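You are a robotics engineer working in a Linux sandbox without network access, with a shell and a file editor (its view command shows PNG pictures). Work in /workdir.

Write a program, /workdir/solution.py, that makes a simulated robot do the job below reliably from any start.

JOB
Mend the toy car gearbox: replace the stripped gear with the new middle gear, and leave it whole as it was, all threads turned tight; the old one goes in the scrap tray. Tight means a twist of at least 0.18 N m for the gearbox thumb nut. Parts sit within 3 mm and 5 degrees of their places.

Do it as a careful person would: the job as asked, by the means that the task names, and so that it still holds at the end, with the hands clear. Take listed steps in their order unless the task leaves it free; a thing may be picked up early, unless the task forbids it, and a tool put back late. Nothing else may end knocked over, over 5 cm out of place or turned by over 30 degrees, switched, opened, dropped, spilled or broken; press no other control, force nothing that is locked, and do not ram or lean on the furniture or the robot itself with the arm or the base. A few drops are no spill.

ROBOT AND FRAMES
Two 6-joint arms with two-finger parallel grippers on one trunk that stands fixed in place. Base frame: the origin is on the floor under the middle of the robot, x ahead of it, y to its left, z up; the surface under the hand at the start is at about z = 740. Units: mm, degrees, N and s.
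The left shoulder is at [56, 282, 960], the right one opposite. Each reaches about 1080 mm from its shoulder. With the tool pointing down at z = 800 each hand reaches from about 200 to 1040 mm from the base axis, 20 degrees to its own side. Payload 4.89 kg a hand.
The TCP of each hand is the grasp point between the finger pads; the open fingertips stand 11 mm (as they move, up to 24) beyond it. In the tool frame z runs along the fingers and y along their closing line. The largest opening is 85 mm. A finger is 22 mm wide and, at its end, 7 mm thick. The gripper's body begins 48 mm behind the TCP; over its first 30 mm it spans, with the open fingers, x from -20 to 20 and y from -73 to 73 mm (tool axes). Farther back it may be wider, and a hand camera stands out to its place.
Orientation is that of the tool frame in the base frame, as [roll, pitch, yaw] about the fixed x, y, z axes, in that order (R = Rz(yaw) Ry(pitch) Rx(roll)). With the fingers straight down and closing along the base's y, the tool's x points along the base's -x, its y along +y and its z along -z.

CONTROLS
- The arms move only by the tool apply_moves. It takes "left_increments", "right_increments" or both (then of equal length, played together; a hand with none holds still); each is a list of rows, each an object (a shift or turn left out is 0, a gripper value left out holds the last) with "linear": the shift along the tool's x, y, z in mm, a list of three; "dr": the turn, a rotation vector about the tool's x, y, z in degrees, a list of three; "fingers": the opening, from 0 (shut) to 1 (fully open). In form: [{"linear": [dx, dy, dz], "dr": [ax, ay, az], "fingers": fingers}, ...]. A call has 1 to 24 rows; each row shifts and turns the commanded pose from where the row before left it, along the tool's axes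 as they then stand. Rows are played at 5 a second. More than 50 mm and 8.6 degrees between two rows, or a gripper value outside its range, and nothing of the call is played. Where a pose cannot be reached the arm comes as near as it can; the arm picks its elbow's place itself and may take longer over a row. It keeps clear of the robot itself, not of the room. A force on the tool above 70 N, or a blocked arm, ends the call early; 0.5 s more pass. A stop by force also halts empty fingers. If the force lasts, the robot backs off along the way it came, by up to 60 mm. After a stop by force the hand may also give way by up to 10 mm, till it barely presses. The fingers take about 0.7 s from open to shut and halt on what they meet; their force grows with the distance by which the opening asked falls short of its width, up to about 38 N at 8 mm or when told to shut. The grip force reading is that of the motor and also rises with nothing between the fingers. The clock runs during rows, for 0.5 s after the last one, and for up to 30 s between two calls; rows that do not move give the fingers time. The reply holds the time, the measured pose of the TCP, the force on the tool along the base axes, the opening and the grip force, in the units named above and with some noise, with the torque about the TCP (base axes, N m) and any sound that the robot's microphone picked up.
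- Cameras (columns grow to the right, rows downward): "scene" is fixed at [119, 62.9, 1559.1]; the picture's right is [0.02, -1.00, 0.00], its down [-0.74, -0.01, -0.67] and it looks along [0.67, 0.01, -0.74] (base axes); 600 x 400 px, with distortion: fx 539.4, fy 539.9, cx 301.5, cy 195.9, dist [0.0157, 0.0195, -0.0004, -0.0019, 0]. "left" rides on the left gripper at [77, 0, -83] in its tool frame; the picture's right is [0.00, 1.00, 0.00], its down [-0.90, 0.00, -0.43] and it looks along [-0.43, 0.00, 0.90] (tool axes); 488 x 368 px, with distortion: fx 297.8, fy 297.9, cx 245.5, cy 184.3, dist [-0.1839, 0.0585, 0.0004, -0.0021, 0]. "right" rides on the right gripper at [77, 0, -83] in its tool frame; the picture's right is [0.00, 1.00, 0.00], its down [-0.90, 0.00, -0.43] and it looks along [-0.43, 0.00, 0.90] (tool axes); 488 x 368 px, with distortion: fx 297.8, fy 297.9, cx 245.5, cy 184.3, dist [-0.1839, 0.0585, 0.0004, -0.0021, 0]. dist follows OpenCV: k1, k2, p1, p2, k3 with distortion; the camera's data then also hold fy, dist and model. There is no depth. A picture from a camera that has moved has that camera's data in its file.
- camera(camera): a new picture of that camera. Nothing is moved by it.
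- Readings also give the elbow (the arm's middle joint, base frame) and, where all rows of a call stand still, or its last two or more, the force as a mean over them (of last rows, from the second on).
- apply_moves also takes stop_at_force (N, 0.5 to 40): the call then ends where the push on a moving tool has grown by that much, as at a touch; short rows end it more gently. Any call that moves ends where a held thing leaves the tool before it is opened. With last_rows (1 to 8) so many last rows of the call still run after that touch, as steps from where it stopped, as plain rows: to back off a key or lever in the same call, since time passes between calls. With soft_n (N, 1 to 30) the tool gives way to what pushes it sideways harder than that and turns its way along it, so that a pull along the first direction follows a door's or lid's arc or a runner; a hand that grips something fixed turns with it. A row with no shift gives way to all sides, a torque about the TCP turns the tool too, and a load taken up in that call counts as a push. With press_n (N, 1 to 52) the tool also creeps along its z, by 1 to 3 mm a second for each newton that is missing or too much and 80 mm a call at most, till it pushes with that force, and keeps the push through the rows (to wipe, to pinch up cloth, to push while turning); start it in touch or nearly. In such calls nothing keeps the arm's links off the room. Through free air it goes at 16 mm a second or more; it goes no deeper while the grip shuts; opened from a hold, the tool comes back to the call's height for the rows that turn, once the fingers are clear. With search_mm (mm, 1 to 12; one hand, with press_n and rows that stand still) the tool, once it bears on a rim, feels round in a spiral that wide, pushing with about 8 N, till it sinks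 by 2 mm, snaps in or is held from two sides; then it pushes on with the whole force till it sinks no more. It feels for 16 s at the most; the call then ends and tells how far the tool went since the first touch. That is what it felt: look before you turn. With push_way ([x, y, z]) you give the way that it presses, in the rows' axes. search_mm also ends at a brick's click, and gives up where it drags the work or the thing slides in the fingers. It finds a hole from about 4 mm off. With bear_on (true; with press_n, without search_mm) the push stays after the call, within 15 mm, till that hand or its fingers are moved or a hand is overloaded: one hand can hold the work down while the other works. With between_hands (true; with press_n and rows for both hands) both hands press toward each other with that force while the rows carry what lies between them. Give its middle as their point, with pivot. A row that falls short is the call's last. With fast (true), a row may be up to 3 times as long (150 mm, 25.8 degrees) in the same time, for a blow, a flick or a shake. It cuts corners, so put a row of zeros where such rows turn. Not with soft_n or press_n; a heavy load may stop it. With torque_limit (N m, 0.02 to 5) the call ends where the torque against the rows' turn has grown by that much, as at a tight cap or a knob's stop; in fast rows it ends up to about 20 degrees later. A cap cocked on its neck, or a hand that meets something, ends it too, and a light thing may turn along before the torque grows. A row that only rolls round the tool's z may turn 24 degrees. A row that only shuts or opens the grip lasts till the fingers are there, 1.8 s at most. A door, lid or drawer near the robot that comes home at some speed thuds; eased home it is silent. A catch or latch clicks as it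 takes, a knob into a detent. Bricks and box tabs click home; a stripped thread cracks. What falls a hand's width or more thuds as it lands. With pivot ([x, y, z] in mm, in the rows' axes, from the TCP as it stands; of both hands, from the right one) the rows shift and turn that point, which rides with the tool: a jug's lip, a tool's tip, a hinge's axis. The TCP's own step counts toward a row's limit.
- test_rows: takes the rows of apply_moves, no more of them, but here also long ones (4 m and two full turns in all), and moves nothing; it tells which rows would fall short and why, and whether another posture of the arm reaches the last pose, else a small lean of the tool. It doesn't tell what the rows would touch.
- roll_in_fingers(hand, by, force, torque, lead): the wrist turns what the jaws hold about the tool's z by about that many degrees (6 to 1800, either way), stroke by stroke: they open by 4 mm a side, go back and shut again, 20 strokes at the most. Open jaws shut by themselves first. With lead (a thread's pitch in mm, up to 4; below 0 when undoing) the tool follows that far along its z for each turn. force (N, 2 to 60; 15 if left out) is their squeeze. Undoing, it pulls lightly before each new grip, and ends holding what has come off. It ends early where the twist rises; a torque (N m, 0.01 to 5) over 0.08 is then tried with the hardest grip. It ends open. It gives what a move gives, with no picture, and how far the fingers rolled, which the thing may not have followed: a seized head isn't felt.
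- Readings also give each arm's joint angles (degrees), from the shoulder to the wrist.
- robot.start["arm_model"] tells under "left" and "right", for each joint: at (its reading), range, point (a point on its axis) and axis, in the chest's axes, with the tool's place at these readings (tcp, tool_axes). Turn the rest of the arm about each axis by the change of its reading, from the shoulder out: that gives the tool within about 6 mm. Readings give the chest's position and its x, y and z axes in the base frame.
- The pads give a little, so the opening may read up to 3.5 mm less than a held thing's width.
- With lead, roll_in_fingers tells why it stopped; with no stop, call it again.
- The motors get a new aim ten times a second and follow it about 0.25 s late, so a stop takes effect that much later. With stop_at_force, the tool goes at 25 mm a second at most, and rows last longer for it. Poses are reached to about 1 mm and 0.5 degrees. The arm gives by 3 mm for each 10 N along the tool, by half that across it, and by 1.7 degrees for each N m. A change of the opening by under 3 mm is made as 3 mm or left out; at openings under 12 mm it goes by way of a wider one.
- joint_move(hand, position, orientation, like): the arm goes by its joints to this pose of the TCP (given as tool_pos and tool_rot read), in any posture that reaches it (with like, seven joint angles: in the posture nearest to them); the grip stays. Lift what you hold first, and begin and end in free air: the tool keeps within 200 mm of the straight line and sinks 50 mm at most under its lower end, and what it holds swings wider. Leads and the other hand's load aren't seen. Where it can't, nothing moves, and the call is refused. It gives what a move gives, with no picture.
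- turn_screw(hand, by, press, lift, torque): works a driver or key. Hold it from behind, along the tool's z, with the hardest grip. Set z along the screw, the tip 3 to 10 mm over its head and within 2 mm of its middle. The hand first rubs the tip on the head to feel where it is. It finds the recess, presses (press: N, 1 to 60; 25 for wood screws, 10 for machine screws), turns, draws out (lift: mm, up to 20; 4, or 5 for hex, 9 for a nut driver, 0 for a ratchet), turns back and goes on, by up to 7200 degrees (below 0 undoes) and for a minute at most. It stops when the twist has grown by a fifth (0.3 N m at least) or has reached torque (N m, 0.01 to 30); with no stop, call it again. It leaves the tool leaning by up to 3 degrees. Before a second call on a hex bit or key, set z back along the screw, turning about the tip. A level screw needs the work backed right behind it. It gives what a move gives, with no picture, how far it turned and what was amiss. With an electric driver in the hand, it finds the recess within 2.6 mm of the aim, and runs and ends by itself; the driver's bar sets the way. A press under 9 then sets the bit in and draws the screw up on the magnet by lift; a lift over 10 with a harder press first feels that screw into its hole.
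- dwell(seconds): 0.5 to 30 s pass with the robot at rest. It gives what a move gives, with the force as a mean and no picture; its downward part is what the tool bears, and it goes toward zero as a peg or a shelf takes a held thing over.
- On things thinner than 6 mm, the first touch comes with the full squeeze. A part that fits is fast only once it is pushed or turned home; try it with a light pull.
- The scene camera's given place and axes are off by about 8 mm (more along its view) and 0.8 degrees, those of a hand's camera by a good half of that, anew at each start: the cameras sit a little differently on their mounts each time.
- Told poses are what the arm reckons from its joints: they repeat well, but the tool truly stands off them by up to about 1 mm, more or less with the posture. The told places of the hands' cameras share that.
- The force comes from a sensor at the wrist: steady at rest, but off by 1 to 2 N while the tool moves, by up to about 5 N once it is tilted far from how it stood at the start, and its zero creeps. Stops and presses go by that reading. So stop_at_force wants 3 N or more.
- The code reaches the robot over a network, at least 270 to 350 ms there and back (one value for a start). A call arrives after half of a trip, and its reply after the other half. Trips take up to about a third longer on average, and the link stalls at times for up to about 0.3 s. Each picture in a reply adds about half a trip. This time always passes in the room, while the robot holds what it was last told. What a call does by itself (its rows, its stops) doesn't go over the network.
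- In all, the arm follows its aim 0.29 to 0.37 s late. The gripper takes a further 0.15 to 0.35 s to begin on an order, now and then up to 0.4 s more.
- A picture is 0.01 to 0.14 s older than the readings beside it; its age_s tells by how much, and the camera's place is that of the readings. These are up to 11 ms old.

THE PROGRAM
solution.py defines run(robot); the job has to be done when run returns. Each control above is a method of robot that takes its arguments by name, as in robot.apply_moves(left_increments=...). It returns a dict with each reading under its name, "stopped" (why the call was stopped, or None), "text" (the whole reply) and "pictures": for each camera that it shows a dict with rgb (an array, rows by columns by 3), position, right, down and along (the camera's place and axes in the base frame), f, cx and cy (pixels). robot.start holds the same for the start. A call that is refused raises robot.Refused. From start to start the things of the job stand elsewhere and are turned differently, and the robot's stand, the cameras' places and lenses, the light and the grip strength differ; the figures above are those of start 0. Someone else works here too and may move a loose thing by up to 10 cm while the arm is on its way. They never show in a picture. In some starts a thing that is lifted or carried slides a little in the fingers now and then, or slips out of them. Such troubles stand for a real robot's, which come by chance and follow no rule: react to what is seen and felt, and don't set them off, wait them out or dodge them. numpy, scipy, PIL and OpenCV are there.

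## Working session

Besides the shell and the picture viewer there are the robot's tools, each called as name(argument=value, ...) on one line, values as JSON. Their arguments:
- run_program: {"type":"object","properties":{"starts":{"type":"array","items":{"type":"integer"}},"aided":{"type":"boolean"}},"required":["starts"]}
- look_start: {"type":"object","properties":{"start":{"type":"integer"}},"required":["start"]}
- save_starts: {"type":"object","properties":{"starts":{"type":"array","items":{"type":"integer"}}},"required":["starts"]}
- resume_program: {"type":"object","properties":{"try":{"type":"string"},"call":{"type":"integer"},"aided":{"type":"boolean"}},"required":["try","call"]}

Start 0 reads:
time: 0.0
left_tool_pos: [568.5, 269.6, 1043.0]
left_tool_rot: [180.0, 0.0, -179.9]
left_wrist_force: [0.1, 0.2, 0.0]
left_ft_torque: [-0.03, 0.02, 0.0]
left_finger_gap: 85.2
left_grasp_force: 0.0
left_joint angles: [1.8, 4.5, 0.0, 100.0, 104.5, 90.0, 1.9]
left_elbow: [93.2, 411.8, 1383.8]
right_tool_pos: [538.1, -157.9, 1077.3]
right_tool_rot: [180.0, 0.0, -180.0]
right_wrist_force: [0.0, 0.1, 0.0]
right_ft_torque: [-0.01, -0.01, 0.0]
right_finger_gap: 85.2
right_grasp_force: 0.0
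right_joint angles: [14.5, 5.6, 0.0, 93.7, 99.3, 90.0, 14.5]
right_elbow: [99.0, -403.0, 1383.0]
chest position: [-0.2, 0.0, 960.0]
chest axes: [[1.0, 0.0, 0.0], [0.0, 1.0, 0.0], [0.0, 0.0, 1.0]]
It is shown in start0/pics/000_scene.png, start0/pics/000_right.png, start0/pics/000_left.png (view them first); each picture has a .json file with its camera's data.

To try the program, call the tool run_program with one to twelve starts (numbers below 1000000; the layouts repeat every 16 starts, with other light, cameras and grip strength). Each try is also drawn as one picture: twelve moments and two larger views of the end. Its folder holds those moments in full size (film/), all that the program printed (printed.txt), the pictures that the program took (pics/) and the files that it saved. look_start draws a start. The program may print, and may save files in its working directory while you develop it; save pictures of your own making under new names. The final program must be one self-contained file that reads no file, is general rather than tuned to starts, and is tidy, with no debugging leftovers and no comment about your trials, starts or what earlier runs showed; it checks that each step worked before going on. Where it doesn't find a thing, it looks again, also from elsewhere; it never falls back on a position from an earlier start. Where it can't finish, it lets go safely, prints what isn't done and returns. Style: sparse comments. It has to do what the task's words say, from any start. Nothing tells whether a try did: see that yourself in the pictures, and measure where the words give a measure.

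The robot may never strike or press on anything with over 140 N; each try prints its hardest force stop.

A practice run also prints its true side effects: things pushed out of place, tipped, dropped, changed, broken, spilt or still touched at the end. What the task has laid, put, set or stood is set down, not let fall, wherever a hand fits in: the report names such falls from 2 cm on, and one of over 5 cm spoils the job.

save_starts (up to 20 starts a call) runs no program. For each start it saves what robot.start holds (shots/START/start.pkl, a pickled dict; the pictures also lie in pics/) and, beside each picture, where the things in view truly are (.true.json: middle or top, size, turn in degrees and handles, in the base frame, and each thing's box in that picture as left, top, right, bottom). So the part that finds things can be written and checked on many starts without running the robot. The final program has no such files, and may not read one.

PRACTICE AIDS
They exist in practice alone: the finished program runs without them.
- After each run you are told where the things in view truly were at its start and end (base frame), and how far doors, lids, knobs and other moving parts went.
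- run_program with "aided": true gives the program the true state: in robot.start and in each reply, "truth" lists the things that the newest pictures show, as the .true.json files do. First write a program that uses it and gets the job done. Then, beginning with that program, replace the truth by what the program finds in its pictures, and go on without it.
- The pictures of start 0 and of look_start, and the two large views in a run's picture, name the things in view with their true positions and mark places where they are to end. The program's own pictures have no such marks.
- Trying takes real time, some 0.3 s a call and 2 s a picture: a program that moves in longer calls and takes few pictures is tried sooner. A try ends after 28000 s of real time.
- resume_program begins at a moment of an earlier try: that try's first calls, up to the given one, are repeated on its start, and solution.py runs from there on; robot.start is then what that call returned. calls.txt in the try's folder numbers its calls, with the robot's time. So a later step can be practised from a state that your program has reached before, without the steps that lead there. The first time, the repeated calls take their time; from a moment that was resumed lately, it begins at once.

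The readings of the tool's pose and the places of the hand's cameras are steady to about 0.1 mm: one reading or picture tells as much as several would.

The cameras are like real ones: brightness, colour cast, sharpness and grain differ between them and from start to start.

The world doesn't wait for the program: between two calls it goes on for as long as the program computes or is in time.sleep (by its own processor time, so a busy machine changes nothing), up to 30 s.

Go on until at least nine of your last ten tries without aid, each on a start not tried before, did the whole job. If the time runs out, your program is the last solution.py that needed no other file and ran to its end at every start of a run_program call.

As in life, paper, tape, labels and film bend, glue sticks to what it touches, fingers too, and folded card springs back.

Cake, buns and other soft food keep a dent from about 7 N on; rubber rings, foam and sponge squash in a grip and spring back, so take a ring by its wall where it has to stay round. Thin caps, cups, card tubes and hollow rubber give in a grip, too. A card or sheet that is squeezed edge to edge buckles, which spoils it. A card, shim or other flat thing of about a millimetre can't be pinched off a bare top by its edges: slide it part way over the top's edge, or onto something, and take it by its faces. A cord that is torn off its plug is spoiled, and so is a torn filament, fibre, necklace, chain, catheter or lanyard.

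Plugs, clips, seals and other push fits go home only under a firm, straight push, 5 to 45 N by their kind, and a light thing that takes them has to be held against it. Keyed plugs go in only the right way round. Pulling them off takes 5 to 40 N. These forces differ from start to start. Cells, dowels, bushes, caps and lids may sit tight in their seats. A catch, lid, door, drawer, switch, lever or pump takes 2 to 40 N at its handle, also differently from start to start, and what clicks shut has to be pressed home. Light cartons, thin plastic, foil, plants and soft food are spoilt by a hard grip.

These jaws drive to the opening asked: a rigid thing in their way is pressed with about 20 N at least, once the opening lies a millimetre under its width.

```bash
cd /workdir; ls -laR . | head -50; cat start0/pics/*.json; nproc; python3 -c "import cv2, scipy, numpy; print(cv2.__version__, scipy.__version__, numpy.__version__)"
```

```text
.:
total 16
drwxr-xr-x  4 agent agent 4096 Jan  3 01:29 .
drwxr-xr-x 22 root  root  4096 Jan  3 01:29 ..
drwxr-xr-x  2 agent agent 4096 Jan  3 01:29 pics
drwxr-xr-x  3 agent agent 4096 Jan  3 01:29 start0

./pics:
total 8
drwxr-xr-x 2 agent agent 4096 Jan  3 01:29 .
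drwxr-xr-x 4 agent agent 4096 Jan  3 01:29 ..

./start0:
total 12
drwxr-xr-x 3 agent agent 4096 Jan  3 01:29 .
drwxr-xr-x 4 agent agent 4096 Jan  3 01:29 ..
drwxr-xr-x 2 agent agent 4096 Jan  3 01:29 pics

./start0/pics:
total 924
drwxr-xr-x 2 agent agent   4096 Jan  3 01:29 .
drwxr-xr-x 3 agent agent   4096 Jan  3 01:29 ..
-rw-r--r-- 1 agent agent    273 Jan  1  1970 000_left.json
-rw-r--r-- 1 agent agent 280468 Jan  1  1970 000_left.png
-rw-r--r-- 1 agent agent    275 Jan  1  1970 000_right.json
-rw-r--r-- 1 agent agent 240132 Jan  1  1970 000_right.png
-rw-r--r-- 1 agent agent    273 Jan  1  1970 000_scene.json
-rw-r--r-- 1 agent agent 401092 Jan  1  1970 000_scene.png
{"position": [492.4, 269.4, 1126.8], "right": [-0.0005, 1.0, -0.0012], "down": [0.9029, 0.0009, 0.4298], "along": [0.4298, -0.001, -0.9029], "f": 297.8, "cx": 245.5, "cy": 184.3, "fy": 297.9, "dist": [-0.1839, 0.0585, 0.0004, -0.0021, 0], "model": "radial", "age_s": 0.075}{"position": [462.0, -156.6, 1160.9], "right": [0.0009, 1.0, -0.0007], "down": [0.9027, -0.0006, 0.4303], "along": [0.4303, -0.0011, -0.9027], "f": 297.8, "cx": 245.5, "cy": 184.3, "fy": 297.9, "dist": [-0.1839, 0.0585, 0.0004, -0.0021, 0], "model": "radial", "age_s": 0.066}{"position": [119.0, 62.9, 1559.1], "right": [0.0172, -0.9999, 0.0], "down": [-0.7394, -0.0128, -0.6732], "along": [0.6731, 0.0116, -0.7395], "f": 539.4, "cx": 301.5, "cy": 195.9, "fy": 539.9, "dist": [0.0157, 0.0195, -0.0004, -0.0019, 0], "model": "radial", "age_s": 0.09}2
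4.12.0 1.16.1 2.3.5
```

View /workdir/start0/pics/000_scene.png

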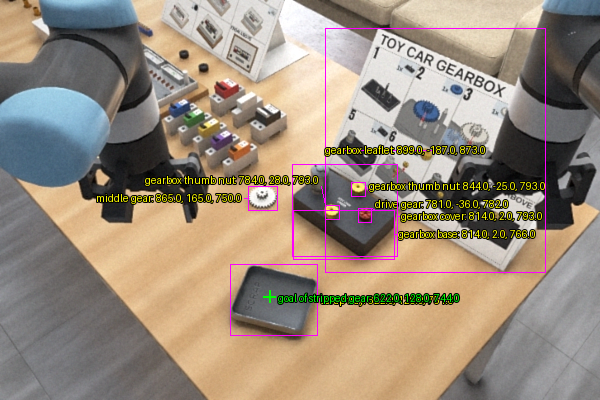

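View /workdir/start0/pics/000_right.png

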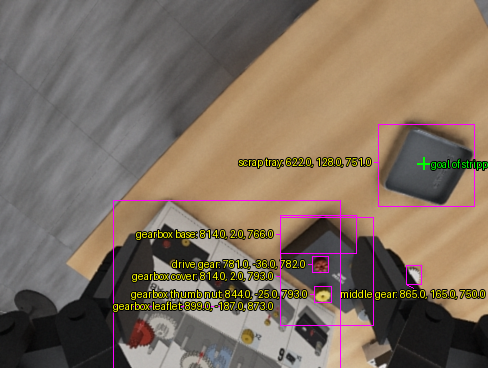

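View /workdir/start0/pics/000_left.png

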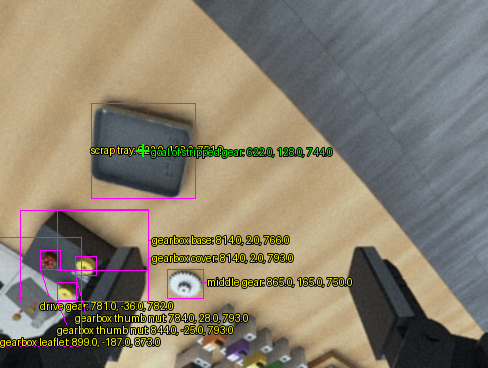

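save_starts(starts=[0,1,2,3,4,5,6,7,8,9,10,11,12,13,14,15])

```text
shots/0: start.pkl, pics/000_scene.true.json, pics/000_right.true.json, pics/000_left.true.json
shots/1: start.pkl, pics/000_scene.true.json, pics/000_right.true.json, pics/000_left.true.json
shots/2: start.pkl, pics/000_scene.true.json, pics/000_right.true.json, pics/000_left.true.json
shots/3: start.pkl, pics/000_scene.true.json, pics/000_right.true.json, pics/000_left.true.json
shots/4: start.pkl, pics/000_scene.true.json, pics/000_right.true.json, pics/000_left.true.json
shots/5: start.pkl, pics/000_scene.true.json, pics/000_right.true.json, pics/000_left.true.json
shots/6: start.pkl, pics/000_scene.true.json, pics/000_right.true.json, pics/000_left.true.json
shots/7: start.pkl, pics/000_scene.true.json, pics/000_right.true.json, pics/000_left.true.json
shots/8: start.pkl, pics/000_scene.true.json, pics/000_right.true.json, pics/000_left.true.json
shots/9: start.pkl, pics/000_scene.true.json, pics/000_right.true.json, pics/000_left.true.json
shots/10: start.pkl, pics/000_scene.true.json, pics/000_right.true.json, pics/000_left.true.json
shots/11: start.pkl, pics/000_scene.true.json, pics/000_right.true.json, pics/000_left.true.json
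shots/12: start.pkl, pics/000_scene.true.json, pics/000_right.true.json, pics/000_left.true.json
shots/13: start.pkl, pics/000_scene.true.json, pics/000_right.true.json, pics/000_left.true.json
shots/14: start.pkl, pics/000_scene.true.json, pics/000_right.true.json, pics/000_left.true.json
shots/15: start.pkl, pics/000_scene.true.json, pics/000_right.true.json, pics/000_left.true.json
```

```bash
cd /workdir; ls shots/0 shots/0/pics; cat shots/0/pics/000_scene.true.json; python3 -c "
import pickle
d=pickle.load(open('shots/0/start.pkl','rb'))
for k,v in d.items():
    if k=='pictures':
        for c,p in v.items(): print(c,{a:(b if a!='rgb' else b.shape) for a,b in p.items()})
    else: print(k,repr(v))
"
```

```text
shots/0:
pics
start.pkl

shots/0/pics:
000_left.json
000_left.png
000_left.true.json
000_right.json
000_right.png
000_right.true.json
000_scene.json
000_scene.png
000_scene.true.json
{"time_s": 0.0, "things": [{"name": "gearbox base", "centre": [814.0, 2.0, 766.0], "size": [178.0, 104.0, 53.0], "yaw": -131.0, "tilt": 0, "foot_top_z": [740.0, 793.0], "box": [293, 210, 394, 259]}, {"name": "middle gear", "centre": [865.0, 165.0, 750.0], "size": [60.0, 60.0, 20.0], "yaw": -5.0, "tilt": 0, "foot_top_z": [740.0, 760.0], "box": [248, 186, 277, 210]}, {"name": "drive gear", "centre": [781.0, -36.0, 782.0], "size": [60.0, 60.0, 28.0], "yaw": -131.0, "tilt": 0, "foot_top_z": [768.0, 796.0], "box": [358, 208, 371, 222]}, {"name": "gearbox cover", "centre": [814.0, 2.0, 793.0], "size": [178.0, 104.0, 93.0], "yaw": -131.0, "tilt": 0, "foot_top_z": [746.0, 839.0], "box": [292, 164, 397, 256]}, {"name": "gearbox thumb nut", "centre": [784.0, 28.0, 793.0], "size": [26.0, 25.0, 17.0], "yaw": -131.0, "tilt": 0, "foot_top_z": [785.0, 802.0], "box": [325, 205, 339, 219]}, {"name":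 "gearbox thumb nut", "centre": [844.0, -25.0, 793.0], "size": [26.0, 25.0, 17.0], "yaw": -131.0, "tilt": 0, "foot_top_z": [785.0, 802.0], "box": [351, 182, 365, 196]}, {"name": "scrap tray inside", "top": [622.0, 128.0, 744.0], "size": [96.0, 120.0], "yaw": -15.0}, {"name": "scrap tray", "centre": [622.0, 128.0, 751.0], "size": [105.0, 130.0, 22.0], "yaw": -15.0, "tilt": 0, "foot_top_z": [740.0, 762.0], "box": [230, 264, 317, 335]}, {"name": "gearbox leaflet", "centre": [899.0, -187.0, 873.0], "size": [420.0, 193.0, 265.0], "yaw": -130.0, "tilt": 0, "foot_top_z": [740.0, 1005.0], "box": [325, 28, 545, 272]}]}stopped None
text 'time: 0.0\nleft_tool_pos: [568.5, 269.6, 1043.0]\nleft_tool_rot: [180.0, 0.0, -179.9]\nleft_wrist_force: [0.1, 0.2, 0.0]\nleft_ft_torque: [-0.03, 0.02, 0.0]\nleft_finger_gap: 85.2\nleft_grasp_force: 0.0\nleft_joint angles: [1.8, 4.5, 0.0, 100.0, 104.5, 90.0, 1.9]\nleft_elbow: [93.2, 411.8, 1383.8]\nright_tool_pos: [538.1, -157.9, 1077.3]\nright_tool_rot: [180.0, 0.0, -180.0]\nright_wrist_force: [0.0, 0.1, 0.0]\nright_ft_torque: [-0.01, -0.01, 0.0]\nright_finger_gap: 85.2\nright_grasp_force: 0.0\nright_joint angles: [14.5, 5.6, 0.0, 93.7, 99.3, 90.0, 14.5]\nright_elbow: [99.0, -403.0, 1383.0]\nchest position: [-0.2, 0.0, 960.0]\nchest axes: [[1.0, 0.0, 0.0], [0.0, 1.0, 0.0], [0.0, 0.0, 1.0]]'
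time 0.0
left_tool_pos [568.5, 269.6, 1043.0]
left_tool_rot [180.0, 0.0, -179.9]
left_wrist_force [0.1, 0.2, 0.0]
left_ft_torque [-0.03, 0.02, 0.0]
left_finger_gap 85.2
left_grasp_force 0.0
left_joint angles [1.8, 4.5, 0.0, 100.0, 104.5, 90.0, 1.9]
left_elbow [93.2, 411.8, 1383.8]
right_tool_pos [538.1, -157.9, 1077.3]
right_tool_rot [180.0, 0.0, -180.0]
right_wrist_force [0.0, 0.1, 0.0]
right_ft_torque [-0.01, -0.01, 0.0]
right_finger_gap 85.2
right_grasp_force 0.0
right_joint angles [14.5, 5.6, 0.0, 93.7, 99.3, 90.0, 14.5]
right_elbow [99.0, -403.0, 1383.0]
chest position [-0.2, 0.0, 960.0]
chest axes [[1.0, 0.0, 0.0], [0.0, 1.0, 0.0], [0.0, 0.0, 1.0]]
scene {'position': array([ 119. ,   62.9, 1559.1]), 'right': array([ 0.0172, -0.9999,  0.    ]), 'down': array([-0.7394, -0.0128, -0.6732]), 'along': array([ 0.6731,  0.0116, -0.7395]), 'f': 539.4, 'cx': 301.5, 'cy': 195.9, 'fy': 539.9, 'dist': array([ 0.0157,  0.0195, -0.0004, -0.0019,  0.    ]), 'model': 'radial', 'age_s': 0.09, 'rgb': (400, 600, 3)}
right {'position': array([ 462. , -156.6, 1160.9]), 'right': array([ 9.e-04,  1.e+00, -7.e-04]), 'down': array([ 9.027e-01, -6.000e-04,  4.303e-01]), 'along': array([ 0.4303, -0.0011, -0.9027]), 'f': 297.8, 'cx': 245.5, 'cy': 184.3, 'fy': 297.9, 'dist': array([-0.1839,  0.0585,  0.0004, -0.0021,  0.    ]), 'model': 'radial', 'age_s': 0.066, 'rgb': (368, 488, 3)}
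left {'position': array([ 492.4,  269.4, 1126.8]), 'right': array([-5.0e-04,  1.0e+00, -1.2e-03]), 'down': array([9.029e-01, 9.000e-04, 4.298e-01]), 'along': array([ 0.4298, -0.001 , -0.9029]), 'f': 297.8, 'cx': 245.5, 'cy': 184.3, 'fy': 297.9, 'dist': array([-0.1839,  0.0585,  0.0004, -0.0021,  0.    ]), 'model': 'radial', 'age_s': 0.075, 'rgb': (368, 488, 3)}
arm_model {'left': {'at': [1.82, 4.53, 0.01, 100.02, 104.51, 89.98, 1.88], 'range': [[-170.0, 170.0], [-95.0, 112.0], [0.0, 0.0], [2.0, 164.0], [-66.0, 273.0], [-170.0, 170.0], [-175.0, 175.0]], 'point': [[60.0, 420.0, 0.0], [55.6, 282.1, 0.0], [55.6, 282.1, 0.0], [93.3, 411.9, 423.7], [472.6, 399.9, 325.2], [468.5, 272.9, 325.2], [568.4, 269.7, 225.1]], 'axis': [[0.0, 0.0, -1.0], [0.0318, 0.9995, 0.0], [0.0, 0.0, 0.0], [0.0318, 0.9995, 0.0], [-0.0318, -0.9995, 0.0], [0.9995, -0.0318, -0.0008], [0.0008, 0.0003, 1.0]], 'slides': [False, False, False, False, False, False, False], 'tcp': [568.3, 269.7, 83.0], 'tool_axes': [[-1.0, -0.001, 0.0008], [-0.001, 1.0, -0.0003], [-0.0008, -0.0003, -1.0]]}, 'right': {'at': [14.52, 5.63, 0.0, 93.71, 99.33, 90.0, 14.53], 'range': [[-170.0, 170.0], [-95.0, 112.0], [0.0, 0.0], [2.0, 164.0], [-66.0, 273.0], [-170.0, 170.0], [-175.0, 175.0]], 'point': [[60.0, -420.0, 0.0], [25.4, -286.4, 0.0], [25.4, -286.4, 0.0], [98.6, -402.8, 423.0], [473.0, -305.8, 359.3], [441.2, -182.9, 359.3], [538.0, -157.8, 259.3]], 'axis': [[0.0, 0.0, 1.0], [-0.2507, 0.9681, 0.0], [0.0, 0.0, 0.0], [-0.2507, 0.9681, 0.0], [0.2507, -0.9681, 0.0], [-0.9681, -0.2507, 0.0002], [-0.0002, -0.0001, -1.0]], 'slides': [False, False, False, False, False, False, False], 'tcp': [538.0, -157.8, 117.3], 'tool_axes': [[-1.0, 0.0002, 0.0002], [0.0002, 1.0, -0.0001], [-0.0002, -0.0001, -1.0]]}}
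```

```bash
cd /workdir; python3 -c "
import json,pickle,numpy as np,cv2
ims=[]
for s in range(16):
    d=pickle.load(open(f'shots/{s}/start.pkl','rb'))
    T={}
    print('--',s,d['left_tool_pos'],d['right_tool_pos'],d['chest position'],d['pictures']['scene']['position'],d['pictures']['scene']['along'],d['pictures']['scene']['f'],d['pictures']['left']['f'])
    for c in ['scene','left','right']:
        for t in json.load(open(f'shots/{s}/pics/000_{c}.true.json'))['things']:
            T[(t['name'],tuple(t.get('centre',t.get('top'))))]=t
    for k,t in T.items(): print('  ',k,t['size'],t['yaw'])
    ims.append(d['pictures']['scene']['rgb'])
for j in range(4):
    m=np.vstack([np.hstack(ims[j*4+i*2:j*4+i*2+2]) for i in range(2)])
    m=cv2.resize(m,None,fx=1.5,fy=1.5,interpolation=cv2.INTER_CUBIC)
    cv2.imwrite(f'pics/scenes{j}.png',m[:,:,::-1])
"
```

```text
-- 0 [568.5, 269.6, 1043.0] [538.1, -157.9, 1077.3] [-0.2, 0.0, 960.0] [ 119.    62.9 1559.1] [ 0.6731  0.0116 -0.7395] 539.4 297.8
   ('gearbox base', (814.0, 2.0, 766.0)) [178.0, 104.0, 53.0] -131.0
   ('middle gear', (865.0, 165.0, 750.0)) [60.0, 60.0, 20.0] -5.0
   ('drive gear', (781.0, -36.0, 782.0)) [60.0, 60.0, 28.0] -131.0
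   ('gearbox cover', (814.0, 2.0, 793.0)) [178.0, 104.0, 93.0] -131.0
   ('gearbox thumb nut', (784.0, 28.0, 793.0)) [26.0, 25.0, 17.0] -131.0
   ('gearbox thumb nut', (844.0, -25.0, 793.0)) [26.0, 25.0, 17.0] -131.0
   ('scrap tray inside', (622.0, 128.0, 744.0)) [96.0, 120.0] -15.0
   ('scrap tray', (622.0, 128.0, 751.0)) [105.0, 130.0, 22.0] -15.0
   ('gearbox leaflet', (899.0, -187.0, 873.0)) [420.0, 193.0, 265.0] -130.0
-- 1 [584.3, 150.0, 1068.8] [528.4, -309.9, 1069.3] [-0.1, 0.0, 960.1] [ 750.7  574.4 1477.4] [-0.155  -0.7404 -0.6541] 525.1 297.8
   ('gearbox base', (631.0, -186.0, 766.0)) [178.0, 104.0, 53.0] -113.0
   ('middle gear', (707.0, 95.0, 750.0)) [60.0, 60.0, 20.0] 117.0
   ('drive gear', (612.0, -233.0, 782.0)) [60.0, 60.0, 28.0] -113.0
   ('gearbox cover', (631.0, -186.0, 793.0)) [178.0, 104.0, 93.0] -113.0
   ('gearbox thumb nut', (594.0, -171.0, 793.0)) [26.0, 25.0, 17.0] -113.0
   ('gearbox thumb nut', (668.0, -202.0, 793.0)) [26.0, 25.0, 17.0] -113.0
   ('scrap tray inside', (389.0, -134.0, 744.0)) [96.0, 120.0] -135.0
   ('scrap tray', (389.0, -134.0, 751.0)) [105.0, 130.0, 22.0] -135.0
   ('gearbox leaflet', (861.0, -337.0, 873.0)) [420.0, 193.0, 265.0] -123.0
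   ('circuit breaker', (880.0, 75.0, 777.0)) [17.0, 81.0, 74.0] -135.0
   ('circuit breaker', (911.0, 115.0, 777.0)) [17.0, 81.0, 74.0] -135.0
-- 2 [655.9, 280.4, 1072.8] [669.7, -263.4, 1081.8] [0.0, -0.1, 960.0] [ 969.5  495.4 1478.5] [-0.3471 -0.6722 -0.654 ] 539.4 297.8
   ('gearbox base', (671.0, 39.0, 766.0)) [178.0, 104.0, 53.0] -177.0
   ('middle gear', (748.0, -174.0, 750.0)) [60.0, 60.0, 20.0] 84.0
   ('drive gear', (621.0, 36.0, 782.0)) [60.0, 60.0, 28.0] -177.0
   ('gearbox cover', (671.0, 39.0, 793.0)) [178.0, 104.0, 93.0] -177.0
   ('gearbox thumb nut', (668.0, 79.0, 793.0)) [26.0, 25.0, 17.0] -177.0
   ('gearbox thumb nut', (673.0, -1.0, 793.0)) [26.0, 25.0, 17.0] -177.0
   ('scrap tray inside', (424.0, -99.0, 744.0)) [96.0, 120.0] -135.0
   ('gearbox leaflet', (876.0, -321.0, 873.0)) [420.0, 193.0, 265.0] -145.0
   ('circuit breaker', (916.0, 110.0, 777.0)) [17.0, 81.0, 74.0] -135.0
   ('circuit breaker', (946.0, 150.0, 777.0)) [17.0, 81.0, 74.0] -135.0
   ('scrap tray', (424.0, -99.0, 751.0)) [105.0, 130.0, 22.0] -135.0
-- 3 [698.7, 242.9, 1024.7] [593.6, -275.1, 1118.5] [-0.0, -0.1, 960.0] [1346.7 -517.8 1425.2] [-0.5858  0.5915 -0.554 ] 499.6 297.8
   ('gearbox base', (736.0, 18.0, 766.0)) [178.0, 104.0, 53.0] 44.0
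   ('middle gear', (807.0, -141.0, 750.0)) [60.0, 60.0, 20.0] -28.0
   ('drive gear', (773.0, 54.0, 782.0)) [60.0, 60.0, 28.0] 44.0
   ('gearbox cover', (736.0, 18.0, 793.0)) [178.0, 104.0, 93.0] 44.0
   ('gearbox thumb nut', (765.0, -10.0, 793.0)) [26.0, 25.0, 17.0] 44.0
   ('gearbox thumb nut', (709.0, 48.0, 793.0)) [26.0, 25.0, 17.0] 44.0
   ('scrap tray inside', (930.0, 120.0, 744.0)) [96.0, 120.0] 90.0
   ('earth leakage switch', (610.0, -420.0, 777.0)) [35.0, 81.0, 74.0] 90.0
   ('scrap tray', (930.0, 120.0, 751.0)) [105.0, 130.0, 22.0] 90.0
   ('circuit breaker', (730.0, -375.0, 777.0)) [17.0, 81.0, 74.0] 90.0
   ('gearbox leaflet', (461.0, -48.0, 873.0)) [420.0, 193.0, 265.0] 97.0
   ('circuit breaker', (737.0, -425.0, 777.0)) [17.0, 81.0, 74.0] 90.0
   ('blank module', (612.0, -490.0, 773.0)) [17.0, 81.0, 66.0] 90.0
   ('circuit breaker', (732.0, -475.0, 777.0)) [17.0, 81.0, 74.0] 90.0
   ('main switch', (615.0, -560.0, 777.0)) [35.0, 81.0, 74.0] 90.0
-- 4 [530.7, 182.7, 1086.1] [508.4, -236.5, 1122.4] [0.1, 0.2, 959.9] [ 843.2  467.9 1537.4] [-0.3737 -0.5772 -0.7261] 479.4 297.8
   ('gearbox base', (623.0, -90.0, 766.0)) [178.0, 104.0, 53.0] 170.0
   ('middle gear', (783.0, 35.0, 750.0)) [60.0, 60.0, 20.0] 103.0
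   ('drive gear', (573.0, -81.0, 782.0)) [60.0, 60.0, 28.0] 170.0
   ('gearbox cover', (623.0, -90.0, 793.0)) [178.0, 104.0, 93.0] 170.0
   ('gearbox thumb nut', (629.0, -50.0, 793.0)) [26.0, 25.0, 17.0] 170.0
   ('gearbox thumb nut', (615.0, -129.0, 793.0)) [26.0, 25.0, 17.0] 170.0
   ('scrap tray inside', (389.0, -64.0, 744.0)) [96.0, 120.0] -135.0
   ('gearbox leaflet', (819.0, -237.0, 873.0)) [420.0, 193.0, 265.0] -134.0
   ('scrap tray', (389.0, -64.0, 751.0)) [105.0, 130.0, 22.0] -135.0
-- 5 [571.1, 259.3, 1093.8] [568.2, -210.1, 1105.9] [-0.1, -0.0, 960.2] [ 504.5 -675.7 1346.6] [ 0.205   0.7961 -0.5693] 486.7 297.8
   ('gearbox base', (829.0, -23.0, 766.0)) [178.0, 104.0, 53.0] -85.0
   ('middle gear', (870.0, 186.0, 750.0)) [60.0, 60.0, 20.0] 147.0
   ('drive gear', (833.0, -74.0, 782.0)) [60.0, 60.0, 28.0] -85.0
   ('gearbox cover', (829.0, -23.0, 793.0)) [178.0, 104.0, 93.0] -85.0
   ('gearbox thumb nut', (789.0, -27.0, 793.0)) [26.0, 25.0, 17.0] -85.0
   ('gearbox thumb nut', (869.0, -21.0, 793.0)) [26.0, 25.0, 17.0] -85.0
   ('scrap tray inside', (620.0, -170.0, 744.0)) [96.0, 120.0] -90.0
   ('scrap tray', (620.0, -170.0, 751.0)) [105.0, 130.0, 22.0] -90.0
   ('circuit breaker', (820.0, 325.0, 777.0)) [17.0, 81.0, 74.0] -90.0
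   ('circuit breaker', (813.0, 375.0, 777.0)) [17.0, 81.0, 74.0] -90.0
   ('circuit breaker', (818.0, 425.0, 777.0)) [17.0, 81.0, 74.0] -90.0
-- 6 [596.0, 182.3, 1084.1] [609.0, -420.1, 1021.6] [0.2, -0.2, 960.0] [ -97.5 -159.6 1466.1] [ 0.7524  0.2203 -0.6207] 539.4 297.8
   ('gearbox base', (696.0, -126.0, 766.0)) [178.0, 104.0, 53.0] -104.0
   ('middle gear', (690.0, 135.0, 750.0)) [60.0, 60.0, 20.0] 168.0
   ('drive gear', (684.0, -176.0, 782.0)) [60.0, 60.0, 28.0] -104.0
   ('gearbox cover', (696.0, -126.0, 793.0)) [178.0, 104.0, 93.0] -104.0
   ('gearbox thumb nut', (657.0, -118.0, 793.0)) [26.0, 25.0, 17.0] -104.0
   ('gearbox thumb nut', (734.0, -137.0, 793.0)) [26.0, 25.0, 17.0] -104.0
   ('scrap tray inside', (495.0, -28.0, 744.0)) [96.0, 120.0] -135.0
   ('scrap tray', (495.0, -28.0, 751.0)) [105.0, 130.0, 22.0] -135.0
   ('gearbox leaflet', (930.0, -219.0, 873.0)) [420.0, 193.0, 265.0] -139.0
-- 7 [537.8, 155.9, 1073.1] [642.1, -287.1, 1096.7] [-0.0, -0.1, 960.1] [ 873.8  472.2 1593.7] [-0.3553 -0.547  -0.758 ] 539.4 297.8
   ('gearbox base', (678.0, -59.0, 766.0)) [178.0, 104.0, 53.0] -163.0
   ('middle gear', (599.0, 88.0, 750.0)) [60.0, 60.0, 20.0] 171.0
   ('drive gear', (629.0, -74.0, 782.0)) [60.0, 60.0, 28.0] -163.0
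   ('gearbox cover', (678.0, -59.0, 793.0)) [178.0, 104.0, 93.0] -163.0
   ('gearbox thumb nut', (665.0, -21.0, 793.0)) [26.0, 25.0, 17.0] -163.0
   ('gearbox thumb nut', (689.0, -97.0, 793.0)) [26.0, 25.0, 17.0] -163.0
   ('scrap tray inside', (460.0, 7.0, 744.0)) [96.0, 120.0] -135.0
   ('scrap tray', (460.0, 7.0, 751.0)) [105.0, 130.0, 22.0] -135.0
   ('gearbox leaflet', (881.0, -176.0, 873.0)) [420.0, 193.0, 265.0] -138.0
-- 8 [470.7, 52.9, 1124.5] [694.4, -407.0, 1039.2] [0.1, 0.0, 960.1] [ 556.8  688.  1405.6] [-0.0498 -0.8487 -0.5265] 539.4 297.8
   ('gearbox base', (555.0, -163.0, 766.0)) [178.0, 104.0, 53.0] -103.0
   ('middle gear', (685.0, 18.0, 750.0)) [60.0, 60.0, 20.0] 151.0
   ('drive gear', (544.0, -212.0, 782.0)) [60.0, 60.0, 28.0] -103.0
   ('gearbox cover', (555.0, -163.0, 793.0)) [178.0, 104.0, 93.0] -103.0
   ('gearbox thumb nut', (516.0, -155.0, 793.0)) [26.0, 25.0, 17.0] -103.0
   ('gearbox thumb nut', (594.0, -173.0, 793.0)) [26.0, 25.0, 17.0] -103.0
   ('scrap tray inside', (389.0, -64.0, 744.0)) [96.0, 120.0] -135.0
   ('gearbox leaflet', (866.0, -203.0, 873.0)) [420.0, 193.0, 265.0] -129.0
   ('scrap tray', (389.0, -64.0, 751.0)) [105.0, 130.0, 22.0] -135.0
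-- 9 [674.1, 415.2, 1054.9] [523.5, -201.0, 1075.5] [0.1, 0.1, 960.0] [ -99.6 -121.6 1366.8] [ 0.793   0.1999 -0.5756] 477.8 297.8
   ('gearbox base', (657.0, 51.0, 766.0)) [178.0, 104.0, 53.0] 149.0
   ('middle gear', (771.0, 178.0, 750.0)) [60.0, 60.0, 20.0] -65.0
   ('drive gear', (614.0, 78.0, 782.0)) [60.0, 60.0, 28.0] 149.0
   ('gearbox cover', (657.0, 51.0, 793.0)) [178.0, 104.0, 93.0] 149.0
   ('gearbox thumb nut', (677.0, 86.0, 793.0)) [26.0, 25.0, 17.0] 149.0
   ('gearbox thumb nut', (636.0, 18.0, 793.0)) [26.0, 25.0, 17.0] 149.0
   ('scrap tray inside', (424.0, -28.0, 744.0)) [96.0, 120.0] -135.0
   ('scrap tray', (424.0, -28.0, 751.0)) [105.0, 130.0, 22.0] -135.0
   ('circuit breaker', (946.0, 221.0, 777.0)) [17.0, 81.0, 74.0] -135.0
   ('circuit breaker', (916.0, 180.0, 777.0)) [17.0, 81.0, 74.0] -135.0
-- 10 [621.1, 213.6, 1082.0] [621.6, -285.7, 1029.2] [-0.1, -0.2, 960.2] [1253.7  500.4 1342.5] [-0.6379 -0.5622 -0.5263] 539.4 297.8
   ('gearbox base', (731.0, -7.0, 766.0)) [178.0, 104.0, 53.0] 150.0
   ('middle gear', (811.0, 130.0, 750.0)) [60.0, 60.0, 20.0] 176.0
   ('drive gear', (686.0, 19.0, 782.0)) [60.0, 60.0, 28.0] 150.0
   ('gearbox cover', (731.0, -7.0, 793.0)) [178.0, 104.0, 93.0] 150.0
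   ('gearbox thumb nut', (750.0, 28.0, 793.0)) [26.0, 25.0, 17.0] 150.0
   ('gearbox thumb nut', (710.0, -41.0, 793.0)) [26.0, 25.0, 17.0] 150.0
   ('scrap tray inside', (495.0, -28.0, 744.0)) [96.0, 120.0] -135.0
   ('gearbox leaflet', (957.0, -199.0, 873.0)) [420.0, 193.0, 265.0] -153.0
   ('scrap tray', (495.0, -28.0, 751.0)) [105.0, 130.0, 22.0] -135.0
-- 11 [545.4, 129.0, 1099.2] [624.9, -497.2, 1073.1] [-0.1, -0.1, 960.0] [  55.8 -169.2 1598.7] [ 0.6436  0.0173 -0.7651] 535.4 297.8
   ('gearbox base', (650.0, -221.0, 766.0)) [178.0, 104.0, 53.0] -140.0
   ('middle gear', (732.0, -73.0, 750.0)) [60.0, 60.0, 20.0] 56.0
   ('drive gear', (611.0, -253.0, 782.0)) [60.0, 60.0, 28.0] -140.0
   ('gearbox cover', (650.0, -221.0, 793.0)) [178.0, 104.0, 93.0] -140.0
   ('gearbox thumb nut', (624.0, -191.0, 793.0)) [26.0, 25.0, 17.0] -140.0
   ('gearbox thumb nut', (675.0, -252.0, 793.0)) [26.0, 25.0, 17.0] -140.0
   ('scrap tray inside', (583.0, -39.0, 744.0)) [96.0, 120.0] -65.0
   ('gearbox leaflet', (858.0, -341.0, 873.0)) [420.0, 193.0, 265.0] -140.0
   ('scrap tray', (583.0, -39.0, 751.0)) [105.0, 130.0, 22.0] -65.0
-- 12 [524.7, 196.7, 1055.0] [503.8, -246.7, 1108.8] [0.0, -0.0, 959.9] [ 136.  -179.3 1603.6] [ 0.5407  0.1616 -0.8255] 425.1 297.8
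   ('gearbox base', (650.0, -52.0, 766.0)) [178.0, 104.0, 53.0] -151.0
   ('middle gear', (877.0, 39.0, 750.0)) [60.0, 60.0, 20.0] -146.0
   ('drive gear', (605.0, -76.0, 782.0)) [60.0, 60.0, 28.0] -151.0
   ('gearbox cover', (650.0, -52.0, 793.0)) [178.0, 104.0, 93.0] -151.0
   ('gearbox thumb nut', (630.0, -17.0, 793.0)) [26.0, 25.0, 17.0] -151.0
   ('gearbox thumb nut', (669.0, -87.0, 793.0)) [26.0, 25.0, 17.0] -151.0
   ('scrap tray inside', (460.0, -134.0, 744.0)) [96.0, 120.0] -135.0
   ('scrap tray', (460.0, -134.0, 751.0)) [105.0, 130.0, 22.0] -135.0
-- 13 [598.4, 189.3, 1107.5] [512.6, -400.7, 1124.8] [0.1, 0.0, 959.9] [ 875.7  536.9 1408.6] [-0.3777 -0.7686 -0.5163] 539.4 297.8
   ('gearbox base', (606.0, -71.0, 766.0)) [178.0, 104.0, 53.0] -155.0
   ('middle gear', (710.0, -178.0, 750.0)) [60.0, 60.0, 20.0] 125.0
   ('drive gear', (560.0, -93.0, 782.0)) [60.0, 60.0, 28.0] -155.0
   ('gearbox cover', (606.0, -71.0, 793.0)) [178.0, 104.0, 93.0] -155.0
   ('gearbox thumb nut', (588.0, -35.0, 793.0)) [26.0, 25.0, 17.0] -155.0
   ('gearbox thumb nut', (622.0, -108.0, 793.0)) [26.0, 25.0, 17.0] -155.0
   ('scrap tray inside', (389.0, -134.0, 744.0)) [96.0, 120.0] -135.0
-- 14 [528.7, 186.3, 1088.0] [515.9, -219.9, 1089.2] [0.2, 0.1, 960.3] [ 723.   660.9 1411.6] [-0.2212 -0.7775 -0.5887] 539.4 297.8
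   ('gearbox base', (659.0, 46.0, 766.0)) [178.0, 104.0, 53.0] -114.0
   ('middle gear', (656.0, -156.0, 750.0)) [60.0, 60.0, 20.0] 59.0
   ('drive gear', (638.0, -1.0, 782.0)) [60.0, 60.0, 28.0] -114.0
   ('gearbox cover', (659.0, 46.0, 793.0)) [178.0, 104.0, 93.0] -114.0
   ('gearbox thumb nut', (623.0, 61.0, 793.0)) [26.0, 25.0, 17.0] -114.0
   ('gearbox thumb nut', (695.0, 28.0, 793.0)) [26.0, 25.0, 17.0] -114.0
   ('scrap tray inside', (424.0, -28.0, 744.0)) [96.0, 120.0] -135.0
   ('scrap tray', (424.0, -28.0, 751.0)) [105.0, 130.0, 22.0] -135.0
   ('gearbox leaflet', (853.0, -258.0, 873.0)) [420.0, 193.0, 265.0] -131.0
-- 15 [542.1, 145.9, 1072.7] [579.3, -305.9, 1080.5] [-0.2, 0.1, 960.0] [ 138.1 -631.  1489.5] [ 0.4491  0.4922 -0.7457] 539.4 297.8
   ('gearbox base', (567.0, -25.0, 766.0)) [178.0, 104.0, 53.0] -174.0
   ('middle gear', (517.0, -207.0, 750.0)) [60.0, 60.0, 20.0] -9.0
   ('drive gear', (517.0, -30.0, 782.0)) [60.0, 60.0, 28.0] -174.0
   ('gearbox cover', (567.0, -25.0, 793.0)) [178.0, 104.0, 93.0] -174.0
   ('gearbox thumb nut', (562.0, 15.0, 793.0)) [26.0, 25.0, 17.0] -174.0
   ('gearbox thumb nut', (571.0, -64.0, 793.0)) [26.0, 25.0, 17.0] -174.0
   ('scrap tray inside', (354.0, -170.0, 744.0)) [96.0, 120.0] -135.0
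   ('gearbox leaflet', (794.0, -368.0, 873.0)) [420.0, 193.0, 265.0] -117.0
   ('scrap tray', (354.0, -170.0, 751.0)) [105.0, 130.0, 22.0] -135.0
   ('circuit breaker', (845.0, 39.0, 777.0)) [17.0, 81.0, 74.0] -135.0
```

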